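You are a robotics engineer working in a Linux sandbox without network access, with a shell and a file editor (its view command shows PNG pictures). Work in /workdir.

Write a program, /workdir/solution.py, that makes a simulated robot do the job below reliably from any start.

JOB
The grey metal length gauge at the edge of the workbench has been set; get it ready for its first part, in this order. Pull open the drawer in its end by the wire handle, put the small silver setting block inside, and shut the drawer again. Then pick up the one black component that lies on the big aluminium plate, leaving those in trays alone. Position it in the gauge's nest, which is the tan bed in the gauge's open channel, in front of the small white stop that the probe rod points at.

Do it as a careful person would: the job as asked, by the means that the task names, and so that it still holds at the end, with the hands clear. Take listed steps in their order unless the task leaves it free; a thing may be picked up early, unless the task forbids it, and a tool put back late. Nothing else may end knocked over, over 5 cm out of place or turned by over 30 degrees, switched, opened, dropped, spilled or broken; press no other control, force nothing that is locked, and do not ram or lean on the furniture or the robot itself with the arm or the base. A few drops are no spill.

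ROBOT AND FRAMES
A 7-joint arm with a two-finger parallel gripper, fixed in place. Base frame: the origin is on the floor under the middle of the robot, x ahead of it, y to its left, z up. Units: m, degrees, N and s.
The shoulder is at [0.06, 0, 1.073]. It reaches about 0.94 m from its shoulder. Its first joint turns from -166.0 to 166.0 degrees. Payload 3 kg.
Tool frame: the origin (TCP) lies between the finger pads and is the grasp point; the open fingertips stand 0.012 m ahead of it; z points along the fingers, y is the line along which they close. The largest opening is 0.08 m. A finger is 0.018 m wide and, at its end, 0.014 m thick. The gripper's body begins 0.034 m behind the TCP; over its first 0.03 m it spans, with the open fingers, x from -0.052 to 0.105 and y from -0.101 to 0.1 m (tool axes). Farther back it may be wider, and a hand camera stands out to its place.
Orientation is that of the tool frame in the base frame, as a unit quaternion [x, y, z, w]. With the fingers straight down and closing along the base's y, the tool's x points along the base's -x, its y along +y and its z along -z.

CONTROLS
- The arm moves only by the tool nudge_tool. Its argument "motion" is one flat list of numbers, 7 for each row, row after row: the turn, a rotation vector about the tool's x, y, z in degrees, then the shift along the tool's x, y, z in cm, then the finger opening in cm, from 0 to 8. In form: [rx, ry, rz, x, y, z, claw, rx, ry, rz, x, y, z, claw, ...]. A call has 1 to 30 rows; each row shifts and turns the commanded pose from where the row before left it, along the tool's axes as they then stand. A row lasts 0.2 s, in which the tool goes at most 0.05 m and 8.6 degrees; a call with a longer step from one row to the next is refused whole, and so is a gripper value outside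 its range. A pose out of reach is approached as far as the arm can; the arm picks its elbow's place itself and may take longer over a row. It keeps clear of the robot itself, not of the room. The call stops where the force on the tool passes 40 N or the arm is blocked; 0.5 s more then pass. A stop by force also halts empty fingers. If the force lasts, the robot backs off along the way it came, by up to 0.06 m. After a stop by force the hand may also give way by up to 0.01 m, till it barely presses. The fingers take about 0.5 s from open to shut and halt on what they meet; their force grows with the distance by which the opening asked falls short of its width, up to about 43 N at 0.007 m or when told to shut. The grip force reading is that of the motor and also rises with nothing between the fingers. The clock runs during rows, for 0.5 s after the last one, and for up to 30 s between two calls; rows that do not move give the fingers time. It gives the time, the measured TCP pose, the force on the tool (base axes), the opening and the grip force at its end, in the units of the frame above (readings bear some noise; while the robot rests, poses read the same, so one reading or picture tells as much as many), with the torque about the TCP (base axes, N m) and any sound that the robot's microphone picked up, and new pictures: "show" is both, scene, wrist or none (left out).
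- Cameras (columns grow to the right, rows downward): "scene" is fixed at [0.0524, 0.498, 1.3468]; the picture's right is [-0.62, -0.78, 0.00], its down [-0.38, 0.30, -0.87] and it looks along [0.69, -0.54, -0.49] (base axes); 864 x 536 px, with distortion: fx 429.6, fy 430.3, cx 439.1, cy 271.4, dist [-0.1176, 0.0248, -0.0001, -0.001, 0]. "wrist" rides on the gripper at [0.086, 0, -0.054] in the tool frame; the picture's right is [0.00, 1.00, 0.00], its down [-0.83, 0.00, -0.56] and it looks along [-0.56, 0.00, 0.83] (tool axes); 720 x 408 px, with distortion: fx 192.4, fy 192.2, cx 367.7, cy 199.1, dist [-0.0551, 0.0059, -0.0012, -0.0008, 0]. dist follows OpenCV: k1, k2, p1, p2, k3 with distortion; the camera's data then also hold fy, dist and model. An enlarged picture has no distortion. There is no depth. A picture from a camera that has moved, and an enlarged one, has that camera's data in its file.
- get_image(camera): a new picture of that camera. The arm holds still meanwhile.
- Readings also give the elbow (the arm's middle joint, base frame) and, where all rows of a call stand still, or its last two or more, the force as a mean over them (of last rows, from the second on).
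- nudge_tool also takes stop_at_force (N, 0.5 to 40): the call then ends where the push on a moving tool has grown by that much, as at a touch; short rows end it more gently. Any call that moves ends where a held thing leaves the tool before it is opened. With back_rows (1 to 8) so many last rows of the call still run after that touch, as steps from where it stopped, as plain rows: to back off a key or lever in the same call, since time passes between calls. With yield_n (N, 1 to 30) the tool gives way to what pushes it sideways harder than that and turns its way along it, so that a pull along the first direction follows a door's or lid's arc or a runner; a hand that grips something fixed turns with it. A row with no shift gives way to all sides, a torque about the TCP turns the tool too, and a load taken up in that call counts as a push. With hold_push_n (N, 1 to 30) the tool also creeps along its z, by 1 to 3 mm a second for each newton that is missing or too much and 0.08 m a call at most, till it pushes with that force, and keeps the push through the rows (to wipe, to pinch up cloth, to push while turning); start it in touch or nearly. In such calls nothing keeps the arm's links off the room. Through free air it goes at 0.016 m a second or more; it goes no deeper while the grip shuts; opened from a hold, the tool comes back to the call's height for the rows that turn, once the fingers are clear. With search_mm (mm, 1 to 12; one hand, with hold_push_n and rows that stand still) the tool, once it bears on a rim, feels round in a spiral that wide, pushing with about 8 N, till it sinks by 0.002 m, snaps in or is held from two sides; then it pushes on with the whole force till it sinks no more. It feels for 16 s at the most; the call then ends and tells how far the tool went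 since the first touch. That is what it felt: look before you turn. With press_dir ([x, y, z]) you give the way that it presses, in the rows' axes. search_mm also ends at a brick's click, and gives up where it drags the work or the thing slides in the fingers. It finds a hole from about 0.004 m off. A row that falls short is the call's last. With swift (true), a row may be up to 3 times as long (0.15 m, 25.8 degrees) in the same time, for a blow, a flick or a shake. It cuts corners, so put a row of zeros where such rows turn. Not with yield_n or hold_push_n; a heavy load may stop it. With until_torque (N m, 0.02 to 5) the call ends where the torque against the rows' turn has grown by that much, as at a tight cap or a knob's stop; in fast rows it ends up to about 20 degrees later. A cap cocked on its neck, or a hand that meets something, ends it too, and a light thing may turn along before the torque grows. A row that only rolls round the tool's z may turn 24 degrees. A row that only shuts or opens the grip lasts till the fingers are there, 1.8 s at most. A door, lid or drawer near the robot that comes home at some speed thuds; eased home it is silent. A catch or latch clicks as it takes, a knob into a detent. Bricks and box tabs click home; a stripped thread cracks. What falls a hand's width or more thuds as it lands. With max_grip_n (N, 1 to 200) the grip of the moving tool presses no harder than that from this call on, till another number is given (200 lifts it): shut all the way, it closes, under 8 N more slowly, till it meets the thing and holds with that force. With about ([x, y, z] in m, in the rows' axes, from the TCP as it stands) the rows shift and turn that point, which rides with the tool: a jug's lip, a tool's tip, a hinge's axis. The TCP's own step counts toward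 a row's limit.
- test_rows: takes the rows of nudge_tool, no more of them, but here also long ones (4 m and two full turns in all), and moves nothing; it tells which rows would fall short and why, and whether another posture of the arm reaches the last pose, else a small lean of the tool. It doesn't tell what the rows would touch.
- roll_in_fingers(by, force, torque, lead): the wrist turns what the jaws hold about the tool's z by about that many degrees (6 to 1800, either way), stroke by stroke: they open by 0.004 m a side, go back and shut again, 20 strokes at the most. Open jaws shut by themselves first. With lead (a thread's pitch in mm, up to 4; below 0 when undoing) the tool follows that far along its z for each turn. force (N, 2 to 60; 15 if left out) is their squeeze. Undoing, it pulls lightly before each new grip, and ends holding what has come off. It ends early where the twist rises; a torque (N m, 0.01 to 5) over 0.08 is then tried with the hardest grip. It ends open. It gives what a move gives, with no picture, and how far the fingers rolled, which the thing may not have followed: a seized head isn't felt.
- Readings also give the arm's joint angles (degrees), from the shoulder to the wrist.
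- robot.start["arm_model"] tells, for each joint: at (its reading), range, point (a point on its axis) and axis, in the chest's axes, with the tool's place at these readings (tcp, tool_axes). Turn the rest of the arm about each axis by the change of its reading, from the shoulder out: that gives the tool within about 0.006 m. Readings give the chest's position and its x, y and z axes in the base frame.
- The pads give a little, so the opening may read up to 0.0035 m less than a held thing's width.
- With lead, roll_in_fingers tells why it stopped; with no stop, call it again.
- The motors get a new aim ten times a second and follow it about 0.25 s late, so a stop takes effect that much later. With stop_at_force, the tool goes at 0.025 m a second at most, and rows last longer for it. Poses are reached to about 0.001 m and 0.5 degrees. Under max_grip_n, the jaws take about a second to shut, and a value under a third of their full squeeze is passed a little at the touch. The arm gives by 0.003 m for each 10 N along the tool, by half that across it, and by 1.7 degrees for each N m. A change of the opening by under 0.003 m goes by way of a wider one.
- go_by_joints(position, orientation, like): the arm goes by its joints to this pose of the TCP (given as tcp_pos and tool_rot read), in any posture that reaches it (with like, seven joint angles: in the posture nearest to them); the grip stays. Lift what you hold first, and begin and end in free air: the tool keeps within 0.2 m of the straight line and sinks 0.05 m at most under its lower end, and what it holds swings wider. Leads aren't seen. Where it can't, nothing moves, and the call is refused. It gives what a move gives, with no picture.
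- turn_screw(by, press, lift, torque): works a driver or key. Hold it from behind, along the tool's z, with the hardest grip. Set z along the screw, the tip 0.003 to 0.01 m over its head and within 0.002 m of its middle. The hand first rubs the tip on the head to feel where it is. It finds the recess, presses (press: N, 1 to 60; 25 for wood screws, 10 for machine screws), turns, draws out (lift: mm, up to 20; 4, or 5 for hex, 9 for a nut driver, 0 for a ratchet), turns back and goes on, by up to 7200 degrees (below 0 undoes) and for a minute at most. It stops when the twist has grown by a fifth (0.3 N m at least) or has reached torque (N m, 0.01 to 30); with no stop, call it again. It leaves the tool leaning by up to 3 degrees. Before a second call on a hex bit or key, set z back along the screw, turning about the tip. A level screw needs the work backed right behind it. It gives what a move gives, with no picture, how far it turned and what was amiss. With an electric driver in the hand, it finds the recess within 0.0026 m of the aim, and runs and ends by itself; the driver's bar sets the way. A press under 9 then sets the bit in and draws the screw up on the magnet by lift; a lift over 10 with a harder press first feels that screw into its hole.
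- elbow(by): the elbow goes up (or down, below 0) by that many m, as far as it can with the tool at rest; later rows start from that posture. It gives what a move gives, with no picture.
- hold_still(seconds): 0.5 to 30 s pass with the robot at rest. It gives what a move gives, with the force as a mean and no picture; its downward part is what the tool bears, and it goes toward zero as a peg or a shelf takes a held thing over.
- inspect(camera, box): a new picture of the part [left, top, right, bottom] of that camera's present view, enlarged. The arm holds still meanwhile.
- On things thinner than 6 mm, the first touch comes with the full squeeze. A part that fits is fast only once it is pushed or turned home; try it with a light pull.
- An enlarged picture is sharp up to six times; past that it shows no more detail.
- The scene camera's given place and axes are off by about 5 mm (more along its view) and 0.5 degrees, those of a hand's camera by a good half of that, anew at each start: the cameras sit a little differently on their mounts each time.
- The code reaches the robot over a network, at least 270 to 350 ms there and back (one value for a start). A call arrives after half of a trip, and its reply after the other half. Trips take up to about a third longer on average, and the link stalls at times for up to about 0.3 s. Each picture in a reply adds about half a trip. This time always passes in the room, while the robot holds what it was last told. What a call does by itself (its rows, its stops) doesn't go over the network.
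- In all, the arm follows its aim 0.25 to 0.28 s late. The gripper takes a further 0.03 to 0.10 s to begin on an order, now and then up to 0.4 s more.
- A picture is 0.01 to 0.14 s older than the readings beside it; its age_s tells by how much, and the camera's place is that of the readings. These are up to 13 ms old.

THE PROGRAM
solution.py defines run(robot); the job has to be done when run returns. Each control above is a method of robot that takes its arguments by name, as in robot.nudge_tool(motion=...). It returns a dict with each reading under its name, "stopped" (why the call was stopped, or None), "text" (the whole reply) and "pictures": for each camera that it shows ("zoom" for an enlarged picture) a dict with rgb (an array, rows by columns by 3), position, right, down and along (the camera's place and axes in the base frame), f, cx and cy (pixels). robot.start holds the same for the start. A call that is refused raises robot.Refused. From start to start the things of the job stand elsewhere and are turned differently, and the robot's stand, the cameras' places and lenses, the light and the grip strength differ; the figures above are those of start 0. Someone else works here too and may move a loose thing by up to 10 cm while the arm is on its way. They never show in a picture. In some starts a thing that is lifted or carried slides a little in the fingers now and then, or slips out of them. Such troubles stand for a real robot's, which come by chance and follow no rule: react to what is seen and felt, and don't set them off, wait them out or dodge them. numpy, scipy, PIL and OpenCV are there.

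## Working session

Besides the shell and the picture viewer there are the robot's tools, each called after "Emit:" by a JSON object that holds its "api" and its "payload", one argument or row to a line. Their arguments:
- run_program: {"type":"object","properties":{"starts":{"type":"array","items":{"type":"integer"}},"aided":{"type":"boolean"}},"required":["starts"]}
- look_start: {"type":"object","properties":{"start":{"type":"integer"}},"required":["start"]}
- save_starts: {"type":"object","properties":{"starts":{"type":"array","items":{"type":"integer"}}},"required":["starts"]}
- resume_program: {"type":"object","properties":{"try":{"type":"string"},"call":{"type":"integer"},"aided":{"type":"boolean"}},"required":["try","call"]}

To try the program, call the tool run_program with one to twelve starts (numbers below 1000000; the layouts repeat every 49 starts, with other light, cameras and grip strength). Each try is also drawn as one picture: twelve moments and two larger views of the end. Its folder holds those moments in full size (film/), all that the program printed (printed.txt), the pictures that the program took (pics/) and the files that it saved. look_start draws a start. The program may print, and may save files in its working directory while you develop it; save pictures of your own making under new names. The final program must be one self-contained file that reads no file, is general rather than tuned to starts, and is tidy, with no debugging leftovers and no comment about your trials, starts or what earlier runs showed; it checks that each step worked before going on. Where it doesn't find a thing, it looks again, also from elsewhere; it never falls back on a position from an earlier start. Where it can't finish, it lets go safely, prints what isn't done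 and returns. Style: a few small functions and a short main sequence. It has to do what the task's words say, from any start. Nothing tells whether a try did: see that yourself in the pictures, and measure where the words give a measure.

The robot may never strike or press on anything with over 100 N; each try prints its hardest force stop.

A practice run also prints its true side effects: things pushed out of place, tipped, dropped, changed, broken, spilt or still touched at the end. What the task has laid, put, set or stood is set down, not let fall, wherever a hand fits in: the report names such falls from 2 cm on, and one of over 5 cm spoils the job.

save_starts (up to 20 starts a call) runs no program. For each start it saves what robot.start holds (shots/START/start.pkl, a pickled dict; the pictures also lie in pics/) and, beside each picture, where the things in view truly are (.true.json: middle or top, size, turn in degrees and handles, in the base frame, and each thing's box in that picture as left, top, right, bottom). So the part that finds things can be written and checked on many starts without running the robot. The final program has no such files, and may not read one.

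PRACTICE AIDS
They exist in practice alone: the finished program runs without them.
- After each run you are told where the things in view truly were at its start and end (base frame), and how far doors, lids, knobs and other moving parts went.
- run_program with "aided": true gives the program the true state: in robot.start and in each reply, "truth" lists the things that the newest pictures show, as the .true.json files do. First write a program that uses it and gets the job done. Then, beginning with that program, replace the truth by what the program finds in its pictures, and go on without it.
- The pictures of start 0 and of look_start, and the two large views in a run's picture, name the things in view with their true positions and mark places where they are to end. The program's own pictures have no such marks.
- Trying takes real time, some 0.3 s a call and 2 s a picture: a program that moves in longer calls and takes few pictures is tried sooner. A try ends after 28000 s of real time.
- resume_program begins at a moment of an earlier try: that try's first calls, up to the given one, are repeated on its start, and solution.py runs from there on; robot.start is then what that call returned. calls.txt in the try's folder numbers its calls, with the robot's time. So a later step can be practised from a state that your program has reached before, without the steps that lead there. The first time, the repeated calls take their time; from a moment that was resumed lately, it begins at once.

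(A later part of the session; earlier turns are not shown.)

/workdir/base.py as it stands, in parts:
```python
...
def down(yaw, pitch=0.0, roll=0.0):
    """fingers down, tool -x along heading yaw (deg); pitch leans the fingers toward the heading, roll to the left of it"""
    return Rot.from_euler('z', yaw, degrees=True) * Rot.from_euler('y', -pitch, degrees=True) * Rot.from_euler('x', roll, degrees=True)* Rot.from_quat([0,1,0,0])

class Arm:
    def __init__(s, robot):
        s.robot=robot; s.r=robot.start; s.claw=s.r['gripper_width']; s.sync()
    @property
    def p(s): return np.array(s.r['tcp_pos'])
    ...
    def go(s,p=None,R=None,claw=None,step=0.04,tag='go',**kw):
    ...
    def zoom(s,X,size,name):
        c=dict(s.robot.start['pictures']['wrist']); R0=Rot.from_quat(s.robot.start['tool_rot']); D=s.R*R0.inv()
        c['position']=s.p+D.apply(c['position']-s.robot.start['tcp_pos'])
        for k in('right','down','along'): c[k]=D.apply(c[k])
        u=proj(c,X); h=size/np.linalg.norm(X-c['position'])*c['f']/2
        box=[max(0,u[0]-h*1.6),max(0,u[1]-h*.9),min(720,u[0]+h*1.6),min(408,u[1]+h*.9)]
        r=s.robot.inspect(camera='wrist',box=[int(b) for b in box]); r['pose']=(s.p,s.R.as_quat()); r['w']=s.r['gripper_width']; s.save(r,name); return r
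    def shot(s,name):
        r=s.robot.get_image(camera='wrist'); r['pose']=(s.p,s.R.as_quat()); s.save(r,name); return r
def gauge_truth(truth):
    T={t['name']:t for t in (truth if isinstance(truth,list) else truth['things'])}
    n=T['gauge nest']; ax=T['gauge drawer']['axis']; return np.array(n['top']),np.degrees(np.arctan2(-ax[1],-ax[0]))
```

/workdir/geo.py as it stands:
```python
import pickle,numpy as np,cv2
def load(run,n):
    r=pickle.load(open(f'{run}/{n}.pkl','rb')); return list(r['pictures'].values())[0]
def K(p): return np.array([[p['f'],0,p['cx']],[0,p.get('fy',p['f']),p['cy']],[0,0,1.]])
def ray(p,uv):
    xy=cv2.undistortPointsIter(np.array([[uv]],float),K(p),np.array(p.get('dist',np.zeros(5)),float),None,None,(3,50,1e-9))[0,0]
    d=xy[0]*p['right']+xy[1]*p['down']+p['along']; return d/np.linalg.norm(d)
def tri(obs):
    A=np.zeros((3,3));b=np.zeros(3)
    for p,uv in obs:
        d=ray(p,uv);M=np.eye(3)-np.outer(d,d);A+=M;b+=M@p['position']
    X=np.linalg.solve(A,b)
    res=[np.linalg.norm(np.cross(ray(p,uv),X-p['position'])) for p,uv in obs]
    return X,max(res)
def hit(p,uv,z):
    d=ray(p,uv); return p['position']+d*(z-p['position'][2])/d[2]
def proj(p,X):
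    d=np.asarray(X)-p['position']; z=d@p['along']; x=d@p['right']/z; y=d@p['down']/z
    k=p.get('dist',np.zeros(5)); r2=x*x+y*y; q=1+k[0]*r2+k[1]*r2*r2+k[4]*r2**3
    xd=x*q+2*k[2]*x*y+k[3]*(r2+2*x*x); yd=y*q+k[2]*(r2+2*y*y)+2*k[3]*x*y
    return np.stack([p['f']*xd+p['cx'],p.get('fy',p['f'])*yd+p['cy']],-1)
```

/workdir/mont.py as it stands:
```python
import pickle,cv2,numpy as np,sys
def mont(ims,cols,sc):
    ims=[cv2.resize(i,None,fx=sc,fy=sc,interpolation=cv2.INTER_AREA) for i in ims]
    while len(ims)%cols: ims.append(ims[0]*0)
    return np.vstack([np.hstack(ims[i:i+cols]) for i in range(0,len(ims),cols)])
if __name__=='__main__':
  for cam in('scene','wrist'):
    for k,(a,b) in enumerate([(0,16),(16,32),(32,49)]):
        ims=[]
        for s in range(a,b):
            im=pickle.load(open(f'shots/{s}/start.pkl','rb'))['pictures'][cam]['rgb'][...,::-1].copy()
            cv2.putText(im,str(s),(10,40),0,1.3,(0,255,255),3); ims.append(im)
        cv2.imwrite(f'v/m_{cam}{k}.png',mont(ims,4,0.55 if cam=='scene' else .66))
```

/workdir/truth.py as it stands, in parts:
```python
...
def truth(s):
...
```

View /workdir/v/a.png

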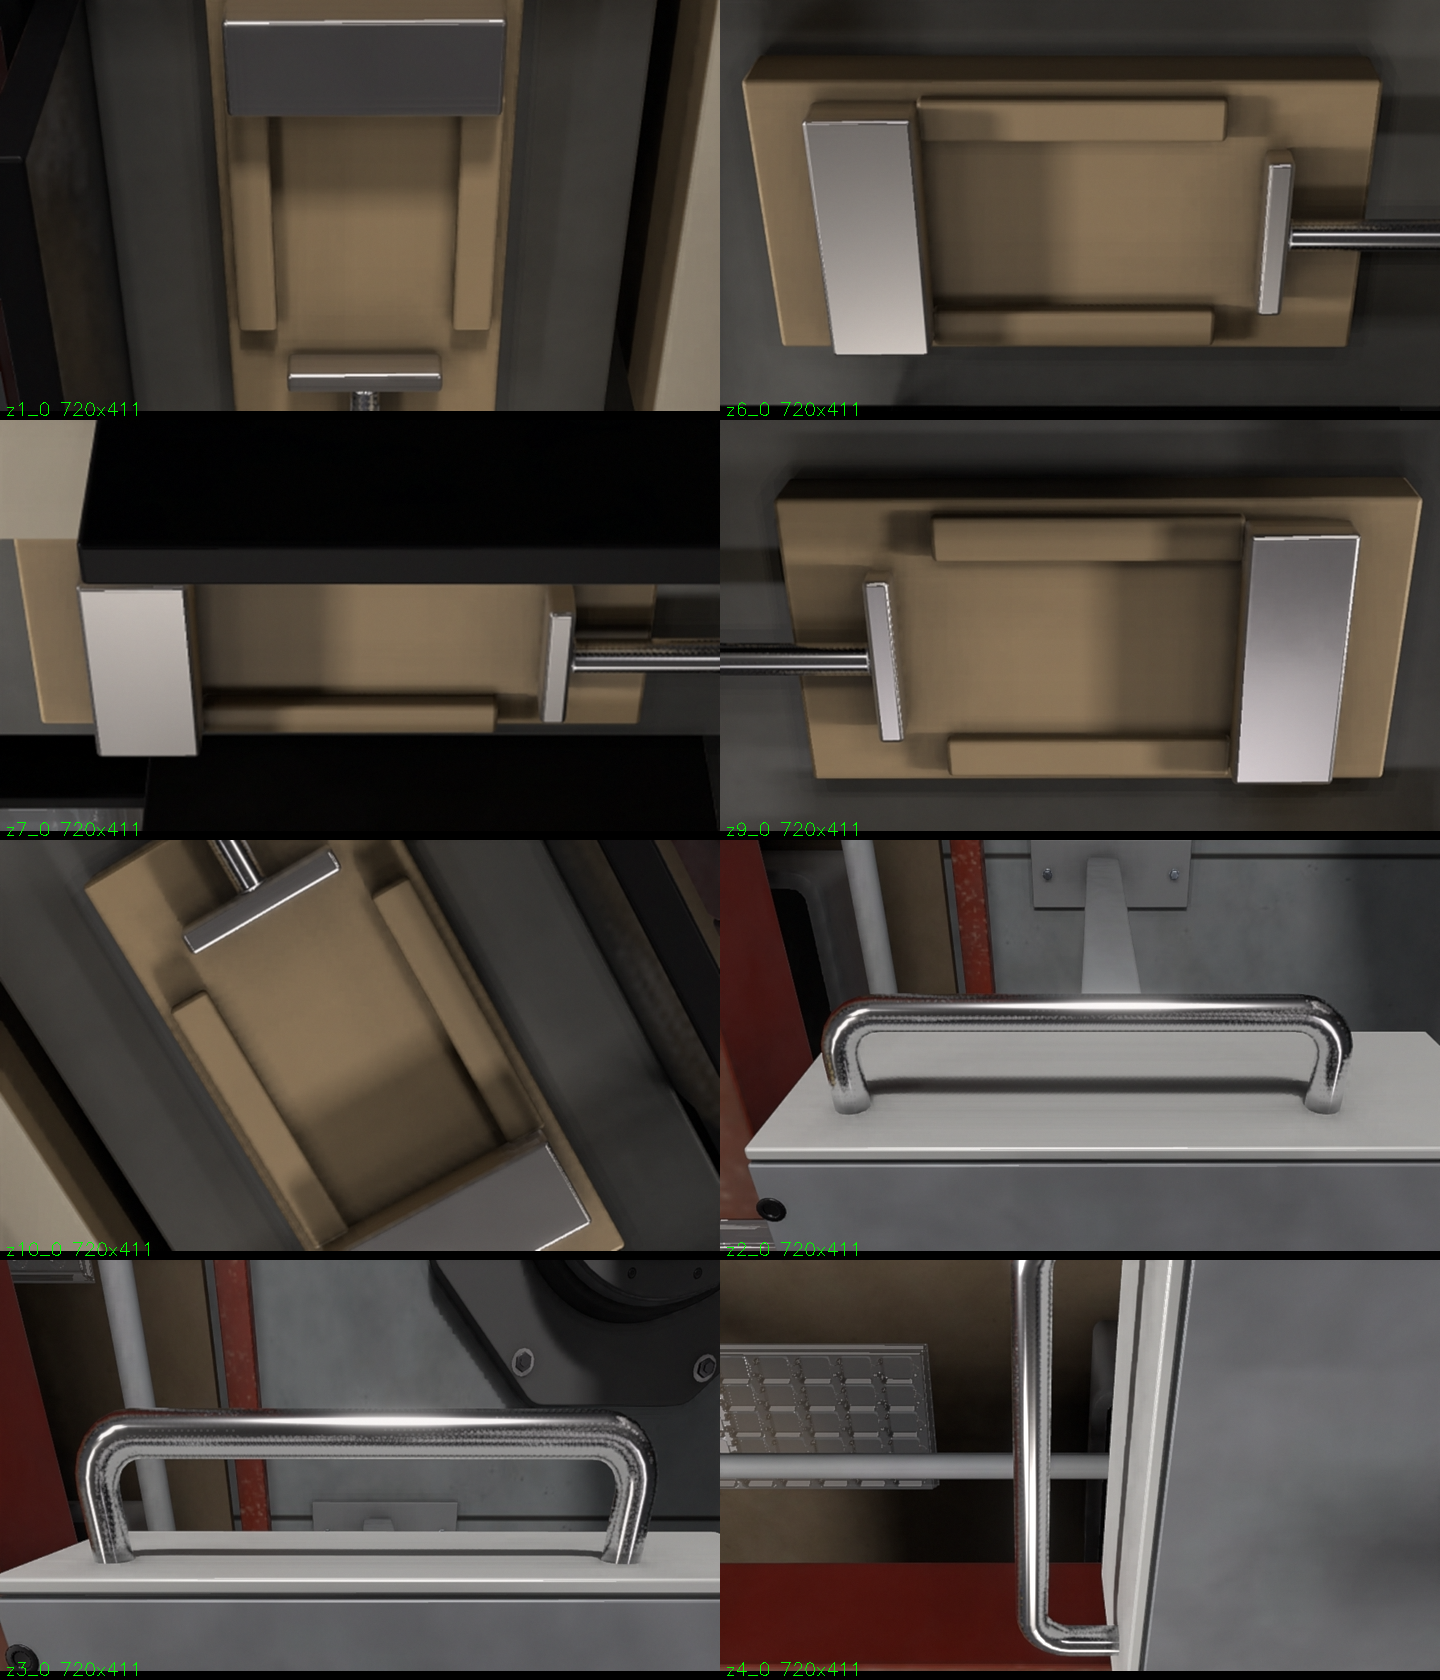

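View /workdir/v/b.png

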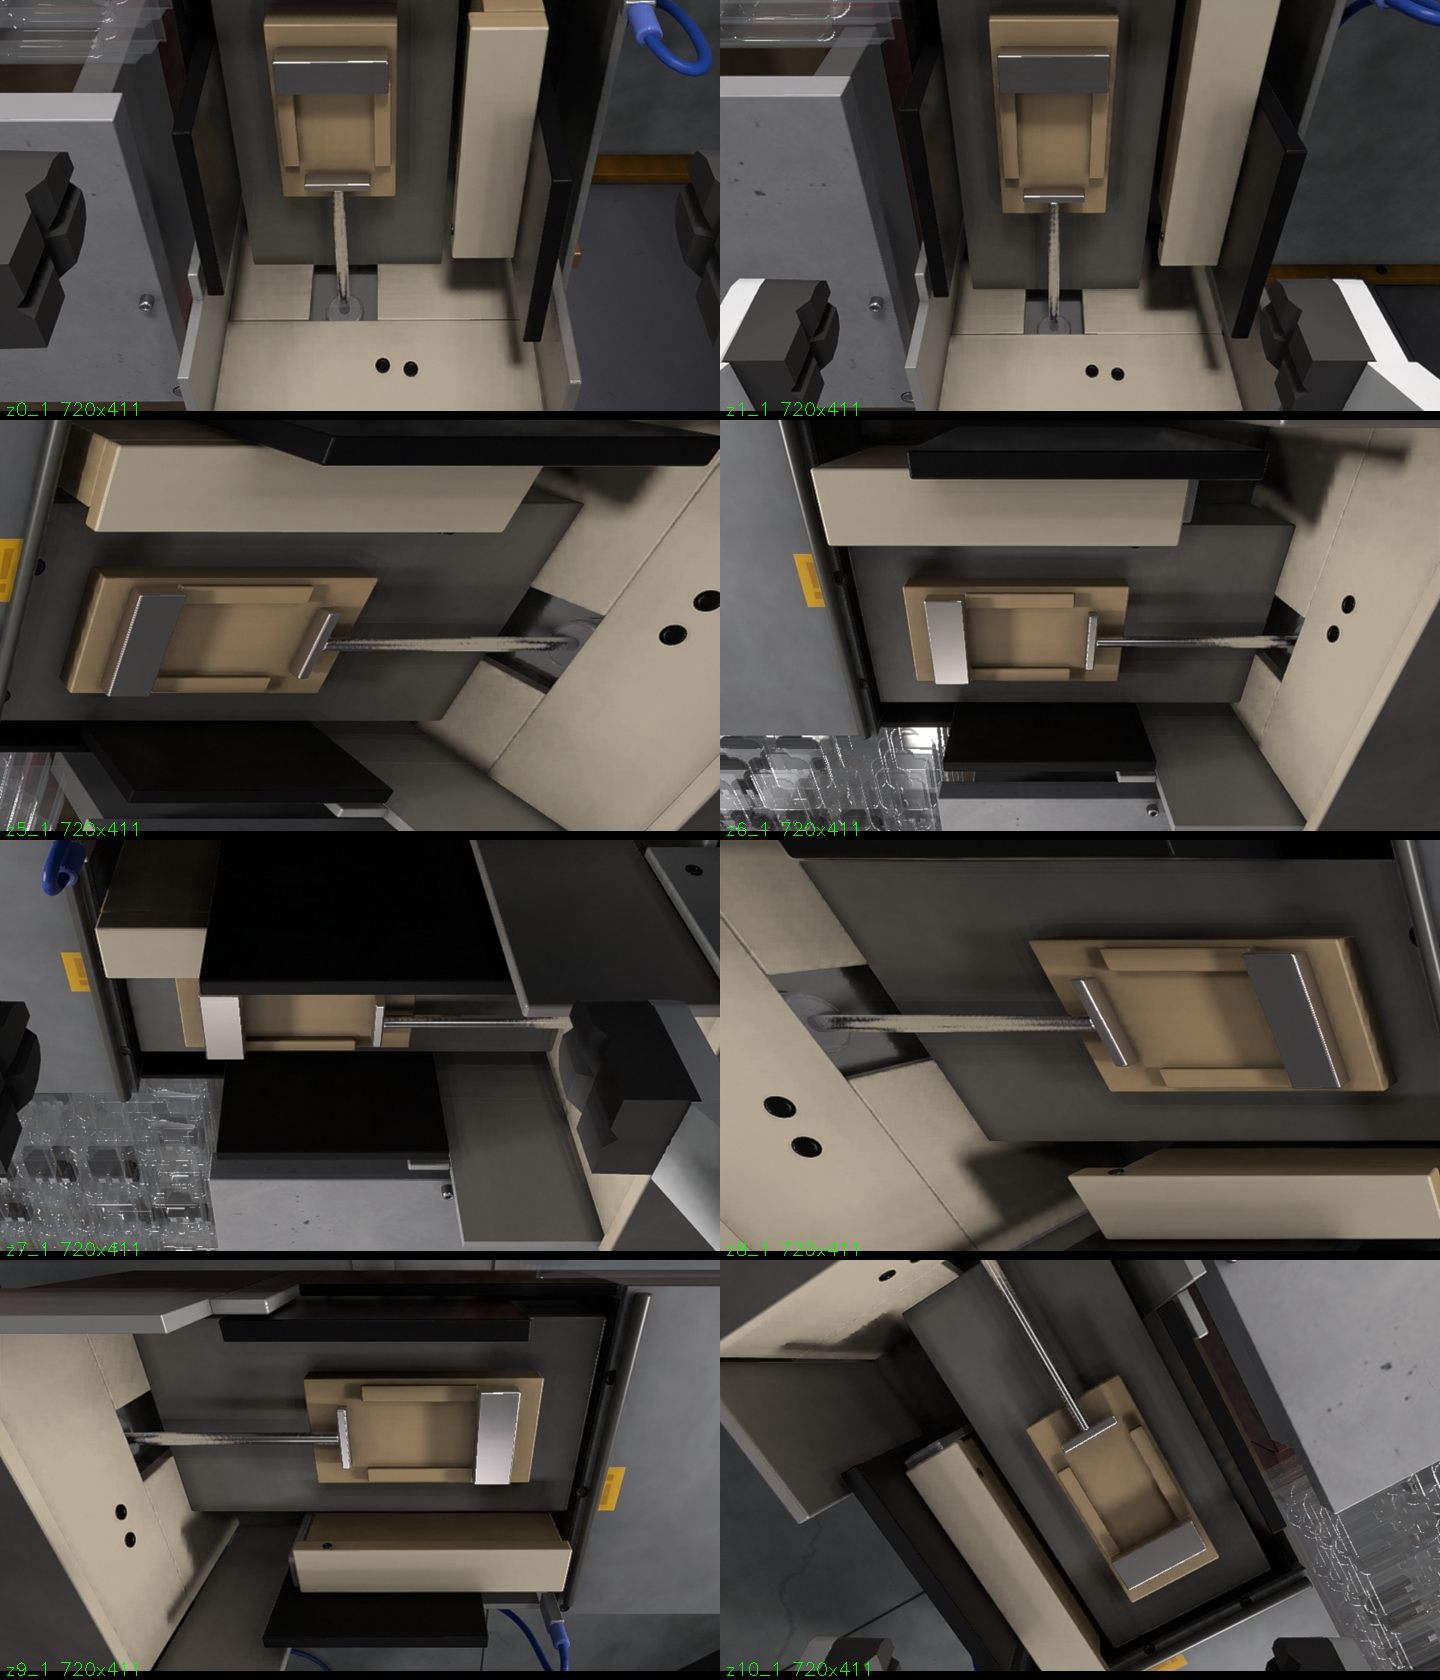

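```bash
cd /workdir; cat > ba.py <<'E'
from geo import *
from scipy.spatial.transform import Rotation as Rot
from scipy.optimize import least_squares
run='runs/008_start26'
cells={n:(720*(i%2),420*(i//2)) for L in(['z1_0','z6_0','z7_0','z9_0','z10_0','z2_0','z3_0','z4_0'],['z0_1','z1_1','z5_1','z6_1','z7_1','z8_1','z9_1','z10_1']) for i,n in enumerate(L)}
O={}
def T(name,**o): O[name]=[(k,(u-cells[k][0],v-cells[k][1])) for k,(u,v) in o.items()]
T('stop--',z1_0=(224,21),z6_0=(835,353),z7_0=(100,755),z9_0=(1359,535),z10_0=(590,1222))
T('stop-+',z1_0=(504,19),z6_0=(805,123),z7_0=(79,589),z9_0=(1331,781))
T('stop+-',z1_0=(228,114),z6_0=(927,353),z7_0=(197,755),z9_0=(1253,536),z10_0=(546,1146))
T('stop++',z1_0=(501,114),z6_0=(909,121),z7_0=(184,589),z9_0=(1238,781))
T('bed-+',z6_0=(743,81),z9_0=(1384,776),z0_1=(398,16),z1_1=(1118,15))
T('bed++',z6_0=(1381,81),z9_0=(815,778),z10_0=(85,888),z0_1=(395,195),z1_1=(1108,212))
T('bed--',z6_0=(781,345),z9_0=(1422,498),z7_0=(43,722),z0_1=(265,16),z1_1=(990,15))
T('bed+-',z6_0=(1347,345),z9_0=(777,500),z7_0=(640,722),z0_1=(283,195),z1_1=(1002,212))
T('rail-out',z1_0=(240,330),z6_0=(1212,344),z9_0=(933,519),z10_0=(409,882))
T('rail-in',z1_0=(276,330),z6_0=(1214,315),z9_0=(936,560),z10_0=(374,899))
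T('rail+in',z1_0=(453,330),z6_0=(1225,140),z9_0=(949,742),z10_0=(206,995))
T('rail+out',z1_0=(490,330),z6_0=(1227,102),z9_0=(951,773),z10_0=(173,1012))
T('tip--',z1_0=(289,376),z6_0=(1261,314),z9_0=(887,583),z10_0=(339,868))
T('tip-+',z1_0=(441,374),z6_0=(1270,166),z9_0=(902,740),z10_0=(195,952))
T('h1',z0_1=(382,365),z1_1=(1091,371),z5_1=(672,635),z6_1=(1333,633),z8_1=(779,1106),z9_1=(121,1512))
T('h2',z0_1=(411,369),z1_1=(1118,374),z5_1=(707,601),z6_1=(1348,604),z8_1=(806,1147),z9_1=(130,1539),z10_1=(887,1275))
T('Lw near in',z0_1=(553,180),z1_1=(1286,151),z5_1=(324,464),z6_1=(912,478),z7_1=(200,994),z9_1=(487,1636))
T('Lw near out',z0_1=(571,180),z1_1=(1306,151),z5_1=(333,437),z6_1=(908,451),z9_1=(486,1647))
T('Lw far in',z0_1=(525,341),z1_1=(1232,338),z6_1=(1263,478),z9_1=(263,1636),z10_1=(850,1468))
T('Rw near in',z0_1=(191,133),z1_1=(919,111),z5_1=(128,790),z6_1=(945,762),z9_1=(528,1340),z7_1=(217,1152))
T('Rw far in',z0_1=(222,294),z1_1=(948,296),z5_1=(392,790),z9_1=(223,1340),z6_1=(1154,762))
T('cream near in',z0_1=(471,27),z5_1=(96,530),z6_1=(833,545),z9_1=(571,1550),z7_1=(107,977))
T('cream far in',z0_1=(452,257),z1_1=(1160,265),z5_1=(503,531),z6_1=(1178,545),z9_1=(294,1550),z8_1=(1069,1177))
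T('Rg low',z0_1=(198,273),z1_1=(926,272),z9_1=(268,1313))
T('Rg high',z0_1=(187,377),z1_1=(915,371),z9_1=(165,1332),z7_1=(465,1241))
T('Lg high',z0_1=(571,381),z7_1=(527,1013),z10_1=(808,1517))
T('plate',z0_1=(113,121),z1_1=(843,96),z6_1=(940,797),z7_1=(209,1179),z10_1=(1339,1513))
T('pscrew',z0_1=(146,302),z1_1=(876,304),z6_1=(1153,811),z7_1=(447,1192))
T('sticker',z6_1=(809,580),z7_1=(76,972),z9_1=(612,1489))
N=np.array([0.605,0.173,0.832]); G=Rot.from_euler('z',45,degrees=True)
def fix(p,m):
    C=np.c_[p['right'],p['down'],p['along']]; q=dict(p); q['position']=p['position']+C@m[:3]
    C=C@Rot.from_rotvec(m[3:6]).as_matrix(); q['right'],q['down'],q['along']=C.T; return q
P={n:load(run,n) for n in cells}
# automatic cover landmarks
def blob(p,X,r,kind):
    u=proj(p,X); s=r/((X-p['position'])@p['along'])*p['f']; h,w=p['rgb'].shape[:2]
    if not(s<u[0]<w-s and s<u[1]<h-s): return None
    im=p['rgb'].astype(float)
    if kind=='y': m=(im[...,0]-im[...,2]>70)
    else:
        g=im.mean(2); x,y=int(u[0]),int(u[1]); s=int(s); m=g<0.55*np.percentile(g[y-s:y+s,x-s:x+s],75)
    from scipy import ndimage as ni
    m=ni.binary_fill_holes(m); n,l,st,c=cv2.connectedComponentsWithStats(m.astype('u1'))
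    ok=[i for i in range(1,n) if np.linalg.norm(c[i]-u)<s and 25<st[i,4]<(9 if kind=='y' else 2.5)*s*s]
    return tuple(c[max(ok,key=lambda i:st[i,4])]) if ok else None
for n in('z0_0','z5_0','z8_0','z11_0','z2_0','z3_0'):
    P[n]=load(run,n)
    for nm,X in dict(sticker=(-88,25,1),s1=(-79,97,1),s2=(-170,97,1),s3=(-264,97,1),s4=(-264,-50,1)).items():
        u=blob(P[n],N+G.apply(np.array(X)/1000),.009,'y' if nm=='sticker' else 'k')
        if u: O.setdefault(nm,[]).append((n,u))
O={k:v for k,v in O.items() if len(v)>1}
names=list(O); X0=np.array([tri([(P[k],u) for k,u in O[n]])[0] for n in names])
def res(v,split=False):
    Q={k:fix(p,v[:6]) for k,p in P.items()}; X=v[6:].reshape(-1,3)
    r=[np.concatenate([(proj(Q[k],X[i])-u)/Q[k]['f']*200 for k,u in O[n]]) for i,n in enumerate(names)]
    return r if split else np.concatenate(r+[v[:3]/.003*.2,v[3:6]/.005*.2])
s=least_squares(res,np.r_[np.zeros(6),X0.ravel()],loss='soft_l1',f_scale=.3,x_scale=.001)
mount=s.x[:6]
if __name__=='__main__':
    print('mount',np.round(s.x[:3]*1000,2),np.degrees(s.x[3:6]).round(2))
    for n,X,r in zip(names,s.x[6:].reshape(-1,3),res(s.x,True)): print(f'{n:14s}',np.round(G.inv().apply(X-N)*1000,1),len(r)//2,'%.2f'%abs(r).max())
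E
python3 ba.py
```

```text
mount [ 0.27 -2.5  -2.68] [-0.26  0.25 -0.05]
stop--         [-39.1 -18.5   7.3] 5 0.10
stop-+         [-39.3  20.5   7.4] 4 0.28
stop+-         [-24.1 -18.4   7.6] 5 0.39
stop++         [-24.1  20.7   7.7] 4 0.33
bed-+          [-50.1  23.8  -2. ] 4 0.90
bed++          [45.  24.  -0.2] 5 0.87
bed--          [-49.9 -21.5  -1.5] 5 0.99
bed+-          [ 45.  -21.4  -0.4] 5 0.41
rail-out       [ 21.8 -19.5   3. ] 4 0.28
rail-in        [ 21.9 -13.7   3.2] 4 0.21
rail+in        [22.  15.9  3. ] 4 0.25
rail+out       [22.  21.7  2.7] 4 0.23
tip--          [ 29.  -11.5   6.7] 4 0.21
tip-+          [28.7 13.6  6.6] 4 0.25
h1             [113.4  18.8  33.7] 6 0.39
h2             [113.4  30.6  35.1] 7 0.35
Lw near in     [-29.   71.4  48.1] 6 0.69
Lw near out    [-29.1  77.7  48.1] 5 0.54
Lw far in      [65.7 71.8 48.7] 5 1.74
Rw near in     [-33.8 -42.2  33.5] 6 1.63
Rw far in      [ 59.  -42.4  33.5] 5 0.87
cream near in  [-66.9  46.5  20.4] 5 1.25
cream far in   [55.2 46.7 20.7] 6 0.44
Rg low         [ 44.3 -49.8  33.4] 3 0.36
Rg high        [ 61.  -50.1  63.4] 4 1.04
Lg high        [59.2 85.2 65.5] 3 0.41
plate          [-38.6 -65.9  32.2] 5 2.63
pscrew         [ 61.9 -71.9  34.8] 4 0.33
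sticker        [-86.1  26.9   1.5] 7 0.91
s1             [-78.1  98.9   1.2] 3 0.27
s2             [-166.4  101.1    1. ] 2 0.22
s3             [-263.1   98.     1.2] 2 0.10
s4             [-263.8  -52.7    1.4] 2 0.31
```

```bash
cd /workdir; cat > ba2.py <<'E'
from ba import *
Q={k:fix(p,mount) for k,p in P.items()}
def r2(k,u,v):
    p=Q[k]; return G.inv().apply(p['position']-N)*1000, G.inv().apply(ray(p,(u-cells[k][0],v-cells[k][1])))
def dist(k,u,v,c):
    o,d=r2(k,u,v); d=d[[0,2]]/np.linalg.norm(d[[0,2]]); w=c-o[[0,2]]; return w[0]*d[1]-w[1]*d[0]
obs=[('z2_0',1085,993),('z2_0',1085,1031),('z3_0',365,1408),('z3_0',365,1458),('z4_0',1014,1500),('z4_0',1050,1500)]
s=least_squares(lambda c:[abs(dist(*o,c[:2]))-c[2] for o in obs],[-300,-17,3.5]); print('bar',s.x,s.fun)
bz=s.x[1]
for nm,obs in dict(front_top=[('z2_0',1085,1149),('z3_0',365,1579),('z4_0',1156,1400)],cover_edge=[('z2_0',1085,1164),('z3_0',365,1598),('z4_0',1183,1400)],front_bot=[('z2_0',1400,1032),('z3_0',365,1531),('z4_0',1115,1400)]).items():
    s=least_squares(lambda c:[dist(*o,c) for o in obs],[-280,-1]); print(nm,s.x,s.fun)
H=lambda k,u,v,z:(lambda o,d:np.round(o+d*(z-o[2])/d[2],1))(*r2(k,u,v))
print('legs',H('z3_0',80,1500,bz),H('z3_0',118,1500,bz),H('z3_0',617,1500,bz),H('z3_0',655,1500,bz),H('z3_0',113,1562,bz),'front corner',H('z2_0',746,1150,0))
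# ortho views of the top
from mont import mont
ims=[]
for n,z in(('e5',1),('e8',1),('e0',33)):
    p=fix(load(run,n),mount)
    x,y=np.meshgrid(np.arange(-420,260,.75),np.arange(160,-380 if z>5 else -120,-.75))
    X=G.apply(np.stack([x,y,x*0+z],-1).reshape(-1,3)/1000)+N
    uv=proj(p,X).reshape(*x.shape,2).astype('f4'); im=cv2.remap(p['rgb'][...,::-1],uv[...,0],uv[...,1],cv2.INTER_CUBIC).copy()
    for v in range(-400,260,50):
        a=int((v+420)/.75); cv2.line(im,(a,0),(a,14),(0,255,0)); cv2.putText(im,str(v),(a+2,12),0,.4,(0,255,255))
        b=int((160-v)/.75); cv2.line(im,(0,b),(14,b),(0,255,0)); cv2.putText(im,str(v),(15,b+4),0,.4,(0,255,255))
    ims.append(im)
cv2.imwrite('v/a.png',np.hstack([np.vstack(ims[:2])[:720],ims[2][:720]]))
E
python3 ba2.py
```

```text
bar [-299.06245502  -17.14289176    3.74959264] [-0.07397331 -0.07939864 -0.14182462  0.10108341  0.21666753 -0.02255438]
front_top [-277.96863585    0.60241427] [-0.00291996  0.14973964 -0.14701256]
cover_edge [-273.88459523   -0.31664764] [-0.00729908 -0.54290466  0.54974949]
front_bot [-277.85412208  -59.34201466] [ 0.00060549 -0.10067724  0.1000923 ]
legs [-288.3  -41.4  -17.1] [-288.4  -34.2  -17.1] [-288.6   60.9  -17.1] [-288.6   68.2  -17.1] [-277.5  -37.8  -17.1] front corner [-277.5  -53.8    0. ]
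```

View /workdir/v/a.png

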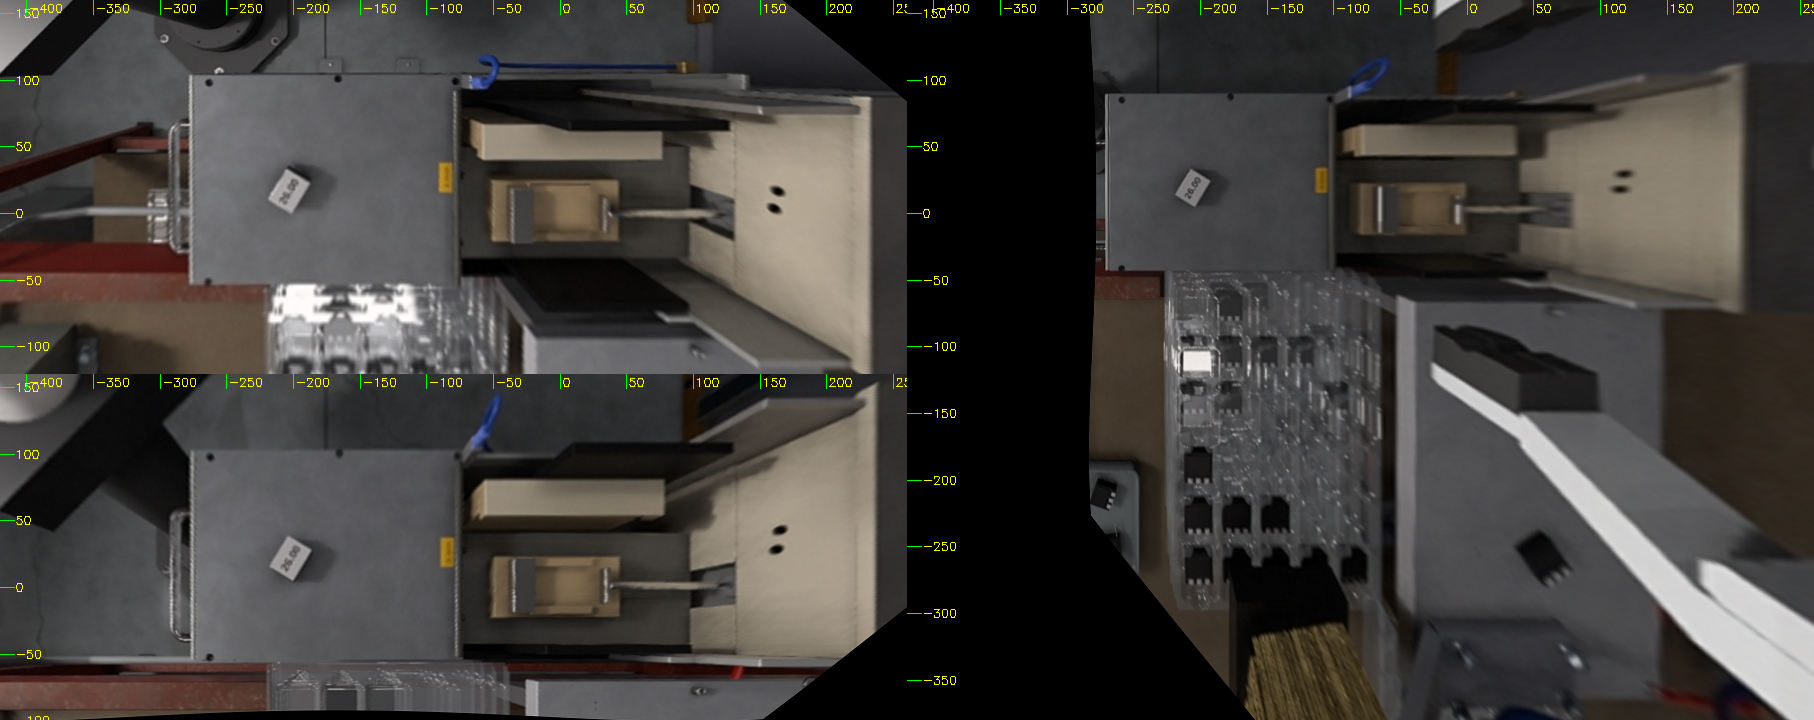

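```bash
cd /workdir; cat > kin.py <<'E'
import numpy as np, cv2
from scipy.spatial.transform import Rotation as Rot
class Kin:
    def __init__(s,start):
        m=start['arm_model']; c=np.array(start['chest position'])
        s.at=np.array(m['at']); s.range=np.array(m['range']); s.point=np.array(m['point'])+c
        s.axis=np.array(m['axis']); s.axis/=np.linalg.norm(s.axis,axis=1)[:,None]
        s.tcp=np.array(m['tcp'])+c; s.R=np.array(m['tool_axes']).T
    def fk(s,q):
        R=np.eye(3); t=np.zeros(3); P=[]; A=[]
        for a,p,d in zip(s.axis,s.point,np.radians(q-s.at)):
            P.append(R@p+t); A.append(R@a)
            r=cv2.Rodrigues(a*d)[0]; t=t+R@(p-r@p); R=R@r
        return R@s.tcp+t,R@s.R,np.array(P),np.array(A)
    def ik(s,p,R,q,it=150,margin=3):
        q=np.array(q,float); R=R.as_matrix(); lo=s.range[:,0]+margin; hi=s.range[:,1]-margin; lo[3]=28
        for i in range(it):
            x,M,P,A=s.fk(q); e=np.r_[p-x,.2*cv2.Rodrigues(R@M.T)[0].ravel()]
            if np.linalg.norm(e)<2e-4: break
            J=np.vstack([np.cross(A,x-P).T,.2*A.T])
            for k in range(3):
                dq=np.degrees(J.T@np.linalg.solve(J@J.T+(1e-5+e@e*.5)*np.eye(6),e))
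                bad=((q<=lo)&(dq<0))|((q>=hi)&(dq>0))
                if not bad.any(): break
                J[:,bad]=0
            q=np.clip(q+dq,lo,hi)
        return q,np.linalg.norm(e)
    def seed(s,p,R):
        az=np.degrees(np.arctan2(p[1],p[0]-.06)); x=-R.as_matrix()[:,0]; y=R.as_matrix()[:,1]; yaw=np.degrees(np.arctan2(y[1],y[0]))-90
        return np.array([az,20,0,110,0,60,(az-yaw+225)%360-225])
E
cat > reach.py <<'E'
from kin import *; from truth import *; from base import down
import sys
np.set_printoptions(linewidth=200)
seen=set()
for s in range(49):
    T=truth(s); d=pickle.load(open(f'shots/{s}/start.pkl','rb')); K=Kin(d)
    ax=np.array(T['gauge drawer']['axis']); yaw=np.degrees(np.arctan2(-ax[1],-ax[0])); N=np.array(T['gauge nest']['top']); G=Rot.from_euler('z',yaw,degrees=True)
    sh=G.inv().apply([.06,0,0]-N); key=tuple(np.round(sh[:2],2))
    if key in seen: continue
    seen.add(key); out=f'{s:2d} {sh[0]:.2f} {sh[1]:.2f}'
    for side in(90,-90):
        p=N+G.apply([-.444,.012,-.017]); R=down(yaw+side,0,-30*np.sign(side))
        q,e=K.ik(p,R,K.seed(p,R)); P=K.fk(q)[2]
        ends=[p+R.apply([0,y,z]) for y in(-.1,.1) for z in(-.04,-.12)]
        out+=f' | e{e*1000:3.0f} {np.round(q).astype(int)} rw {np.linalg.norm(P[4,:2]-[.06,0]):.2f} rh {min(np.linalg.norm(x[:2]-[.06,0]) for x in ends):.2f}'
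    print(out)
print(G.inv().apply(R.apply([0,0,1])))
E
python3 reach.py
```

```text
 0 -0.69 0.26 | e  0 [-133   45   80  168   52  -23 -206] rw 0.24 rh 0.26 | e  0 [-51   5   7 160 109  21 -61] rw 0.29 rh 0.26
 1 -0.76 0.21 | e  0 [ -67   42   72  168   34  -29 -177] rw 0.23 rh 0.26 | e  0 [-67  42  72 168  34 -29   3] rw 0.23 rh 0.26
 3 -0.59 0.41 | e  0 [-141   27   62  153   35   11 -206] rw 0.32 rh 0.39 | e  0 [-92  13  18 149  69  27 -49] rw 0.35 rh 0.39
 4 -0.71 0.25 | e 27 [-161   34   75  161   66  -16 -206] rw 0.28 rh 0.26 | e  0 [-96   6  11 159 113  19 -61] rw 0.30 rh 0.26
 6 -0.70 0.19 | e 41 [  76   -3  -16  167   89   14 -206] rw 0.25 rh 0.21 | e  0 [ 65   2  -9 164 125  20 -66] rw 0.27 rh 0.21
 7 -0.55 0.44 | e  0 [ -50   27   55  147   29   18 -206] rw 0.36 rh 0.43 | e  0 [ -9  16  17 144  59  29 -46] rw 0.38 rh 0.43
10 -0.74 0.20 | e 36 [ -12    3  -15  160   93   15 -206] rw 0.29 rh 0.24 | e  0 [-57   7  26 157 126  15 -66] rw 0.31 rh 0.24
11 -0.70 0.14 | e 20 [ -13  -40   98  171  125   46 -206] rw 0.22 rh 0.17 | e  0 [ 67  -1  -2 167 138  19 -72] rw 0.25 rh 0.17
12 -0.71 0.35 | e  8 [-161   27   62  152   57    1 -206] rw 0.33 rh 0.36 | e  0 [-127   14   30  148   88   17  -49] rw 0.35 rh 0.36
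13 -0.61 0.25 | e 29 [ -15  -28  -96  171   48   -1 -206] rw 0.22 rh 0.24 | e  0 [-95  -2  -7 169 101  25 -65] rw 0.24 rh 0.24
14 -0.75 0.14 | e 20 [ 39  16   5 171 -43 -30 -95] rw 0.20 rh 0.21 | e 20 [ 39  16   5 171 -43 -30  85] rw 0.20 rh 0.21
15 -0.70 0.29 | e  0 [ -40   39   76  162   53  -14 -206] rw 0.28 rh 0.30 | e  0 [ 23   9  20 155 101  19 -56] rw 0.32 rh 0.30
16 -0.70 0.09 | e 25 [  -1  -30   98  171  134   31 -206] rw 0.22 rh 0.14 | e  0 [ 58  -3  17 170 152  18 -77] rw 0.23 rh 0.14
17 -0.49 0.46 | e  0 [ -11   28   53  144   21   23 -206] rw 0.37 rh 0.45 | e  0 [ 30  17  15 141  52  33 -47] rw 0.39 rh 0.45
18 -0.56 0.21 | e 65 [  63  -18  -96  171   40   18 -206] rw 0.22 rh 0.20 | e  0 [-122   38   92  171  108   -9  -96] rw 0.23 rh 0.20
19 -0.75 0.19 | e  2 [   8   21   31  171  -28  -30 -118] rw 0.20 rh 0.24 | e  2 [  8  21  31 171 -28 -30  62] rw 0.20 rh 0.24
20 -0.69 0.20 | e 11 [  50  -51  -98  171   57  -30 -206] rw 0.22 rh 0.22 | e  0 [-28   1  -9 165 121  21 -65] rw 0.26 rh 0.22
21 -0.74 0.35 | e  0 [-113   32   63  149   57   -3 -206] rw 0.35 rh 0.37 | e  0 [-88  19  39 145  84  11 -45] rw 0.37 rh 0.37
25 -0.51 0.46 | e  0 [ -99   28   52  144   23   22 -206] rw 0.37 rh 0.45 | e  0 [-58  17  16 141  53  32 -46] rw 0.39 rh 0.45
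26 -0.51 0.26 | e 34 [  44  -25  -99  171   17   18 -206] rw 0.22 rh 0.25 | e  3 [-118  -23   85  171   89   53  -70] rw 0.23 rh 0.25
30 -0.66 0.16 | e 44 [ -67  -40   97  171  115   49 -206] rw 0.22 rh 0.16 | e  0 [ 62  -6 -53 171 132  17 -78] rw 0.23 rh 0.16
32 -0.65 0.14 | e 53 [ -18  -30   97  171  116   37 -206] rw 0.22 rh 0.15 | e  0 [123 -13 -73 171 143  12 -95] rw 0.23 rh 0.15
33 -0.59 0.30 | e  0 [  21  -30  -99  170   35   -1 -206] rw 0.23 rh 0.29 | e  0 [-71   3   5 163  87  27 -61] rw 0.27 rh 0.29
34 -0.66 0.21 | e 25 [  92  -43  -97  171   59  -22 -206] rw 0.22 rh 0.21 | e  0 [ 11  -1  -9 168 116  22 -66] rw 0.24 rh 0.21
40 -0.60 0.19 | e 62 [ 128  -18  -93  171   63    6 -206] rw 0.22 rh 0.18 | e  0 [-68  22  98 171 121   5 -93] rw 0.23 rh 0.18
41 -0.76 0.31 | e  0 [ -70   38   70  152   59  -13 -206] rw 0.33 rh 0.34 | e  0 [-42  19  45 146  98   8 -53] rw 0.37 rh 0.34
42 -0.75 0.24 | e  0 [ -28   51   77  161   56  -30 -204] rw 0.28 rh 0.28 | e  0 [ 20  11  35 152 117  13 -63] rw 0.33 rh 0.28
43 -0.60 0.39 | e  0 [ -51   27   64  155   36    9 -206] rw 0.32 rh 0.38 | e  0 [  0  12  18 150  72  26 -50] rw 0.34 rh 0.38
44 -0.14 0.41 | e  0 [ -57   51   59  120  -26   57 -206] rw 0.49 rh 0.46 | e  0 [ -4  28   6 121  23  56 -60] rw 0.49 rh 0.46
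46 -0.71 0.30 | e 19 [-161   26   68  157   63   -3 -206] rw 0.31 rh 0.31 | e  0 [-114   10   23  154  101   18  -56] rw 0.32 rh 0.31
48 -0.71 0.16 | e 11 [ -61  -47   98  171  125   54 -206] rw 0.22 rh 0.19 | e  0 [ 24   1  -6 165 134  19 -69] rw 0.26 rh 0.19
[ 5.00000000e-01 -7.81934587e-17 -8.66025404e-01]
```

```bash
cd /workdir; cat > ex5.py <<'E'
def run(robot):
    a=Arm(robot)
    N,yaw=gauge_truth(robot.start['truth'])
    G=Rot.from_euler('z',yaw,degrees=True)
    W=lambda x,y,z: N+G.apply([x,y,z])
    a.go(W(-.2,0.03,.2),down(yaw-90))
    a.go(W(-.25,0.06,.03),claw=0.02)
    a.go(W(-.25,0.06,.0),step=.002,stop_at_force=3,tag='touch'); print('tcp over cover',a.p[2]-.833)
    a.go(W(-.25,0.06,.08))
    R=down(yaw-90,0,30); z=R.apply([0,0,1]); H=W(-.300,.012,-.017)-z*.005
    a.go(H-z*.08,R,claw=0.012)
    a.go(H-z*.02); a.go(a.cp+(H-z*.02-a.p))
    a.zoom(H,.08,'z0')
    a.go(a.cp+z*.02,step=.005,stop_at_force=6)
    a.zoom(H,.08,'z1')
    a.go(claw=0); a.zoom(H,.08,'z2')
    for i in range(7):
        a.go(a.cp+G.apply([-.0207,0,0]),step=.01)
    print([t['now'] for t in a.r['truth'] if t['name']=='gauge drawer'])
    a.go(claw=0.012)
    a.go(a.cp-z*.04)
    a.go(W(-.33,.024,.10),down(yaw-90),claw=.08); a.shot('e0'); a.zoom(W(-.35,.024,-.03),.17,'z3')
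    a.go(W(-.28,.024,.10),down(yaw)); a.shot('e1'); a.zoom(W(-.35,.024,-.03),.17,'z4')
    a.go(W(-.34,.024,.06),down(yaw)); a.shot('e2'); a.zoom(W(-.35,.024,-.03),.17,'z5')
E
cat base.py geo.py ex5.py > solution.py
```

```text
(no output)
```

Emit:
{"api": "run_program", "payload": {
  "starts": [16],
  "aided": true
}}

```text
start 16: the program crashed; ended at 0 s after 1 calls; force stops 0; side effects: none; picture: runs/009_start16/film.png
truly, at the start (base frame, m): gauge drawer middle [0.131, 0.504, 0.79], slid to 0.0 (shut 0.0, open 0.15); setting block middle [0.157, 0.568, 0.837], turned -117.0 degrees; gauge drawer tray top [0.131, 0.49, 0.778], turned 90.0 degrees; finished component middle [0.415, 0.727, 0.868], turned -173.0 degrees; gauge nest top [0.155, 0.7, 0.832], turned 90.0 degrees; reset button middle [0.367, 0.266, 0.837], slid to -0.0 (shut 0.0, open 0.004); finished component middle [0.288, 0.502, 0.824], turned 89.0 degrees; gauge button middle [0.367, 0.217, 0.837], slid to -0.0 (shut 0.0, open 0.004); finished component middle [0.246, 0.535, 0.824], turned 90.0 degrees; finished component middle [0.331, 0.502, 0.824], turned 91.0 degrees; finished component middle [0.289, 0.535, 0.824], turned 91.0 degrees; finished component middle [0.246, 0.535, 0.807], turned 90.0 degrees; nip button middle [0.367, 0.167, 0.837], slid to -0.0 (shut 0.0, open 0.004); finished component middle [0.374, 0.503, 0.841], turned 89.0 degrees; finished component middle [0.332, 0.535, 0.824], turned 88.0 degrees; finished component middle [0.289, 0.568, 0.824], turned 89.0 degrees
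truly, at the end (base frame, m): gauge drawer middle [0.131, 0.504, 0.79], slid to 0.0 (shut 0.0, open 0.15); setting block middle [0.157, 0.568, 0.837], turned -117.0 degrees; gauge drawer tray top [0.131, 0.49, 0.778], turned 90.0 degrees; finished component middle [0.415, 0.727, 0.868], turned -173.0 degrees; gauge nest top [0.155, 0.7, 0.832], turned 90.0 degrees; reset button middle [0.367, 0.266, 0.837], slid to -0.0 (shut 0.0, open 0.004); finished component middle [0.288, 0.502, 0.824], turned 89.0 degrees; gauge button middle [0.367, 0.217, 0.837], slid to -0.0 (shut 0.0, open 0.004); finished component middle [0.246, 0.535, 0.824], turned 90.0 degrees; finished component middle [0.331, 0.502, 0.824], turned 91.0 degrees; finished component middle [0.289, 0.535, 0.824], turned 91.0 degrees; finished component middle [0.246, 0.535, 0.807], turned 90.0 degrees; nip button middle [0.367, 0.167, 0.837], slid to -0.0 (shut 0.0, open 0.004); finished component middle [0.374, 0.503, 0.841], turned 89.0 degrees; finished component middle [0.332, 0.535, 0.824], turned 88.0 degrees; finished component middle [0.289, 0.568, 0.824], turned 89.0 degrees
truly, parts that move: gauge drawer slides from 0 (shut) to 150 (open) mm: 0 at the start, 0 to 0 on the way, 0 at the end; reset button slides from 0 (shut) to 4 (open) mm: -0 at the start, -0 to -0 on the way, -0 at the end; gauge button slides from 0 (shut) to 4 (open) mm: -0 at the start, -0 to -0 on the way, -0 at the end; nip button slides from 0 (shut) to 4 (open) mm: -0 at the start, -0 to -0 on the way, -0 at the end
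Traceback (most recent call last):
  File "solution.py", line 78, in run
    a.go(W(-.2,0.03,.2),down(yaw-90))
    ~~~~^^^^^^^^^^^^^^^^^^^^^^^^^^^^^
  File "solution.py", line 31, in go
    s.r=s.robot.nudge_tool(motion=[float(x) for r in rows[i:i+30] for x in r],**kw)
        ~~~~~~~~~~~~~~~~~~^^^^^^^^^^^^^^^^^^^^^^^^^^^^^^^^^^^^^^^^^^^^^^^^^^^^^^^^^
Refused: 8.01 is not a number from 0 to 8
```

```bash
cd /workdir; sed -i "s/s.claw=s.r\['gripper_width'\]/s.claw=min(.08,s.r['gripper_width'])/" base.py; cat base.py geo.py ex5.py > solution.py
```

```text
(no output)
```

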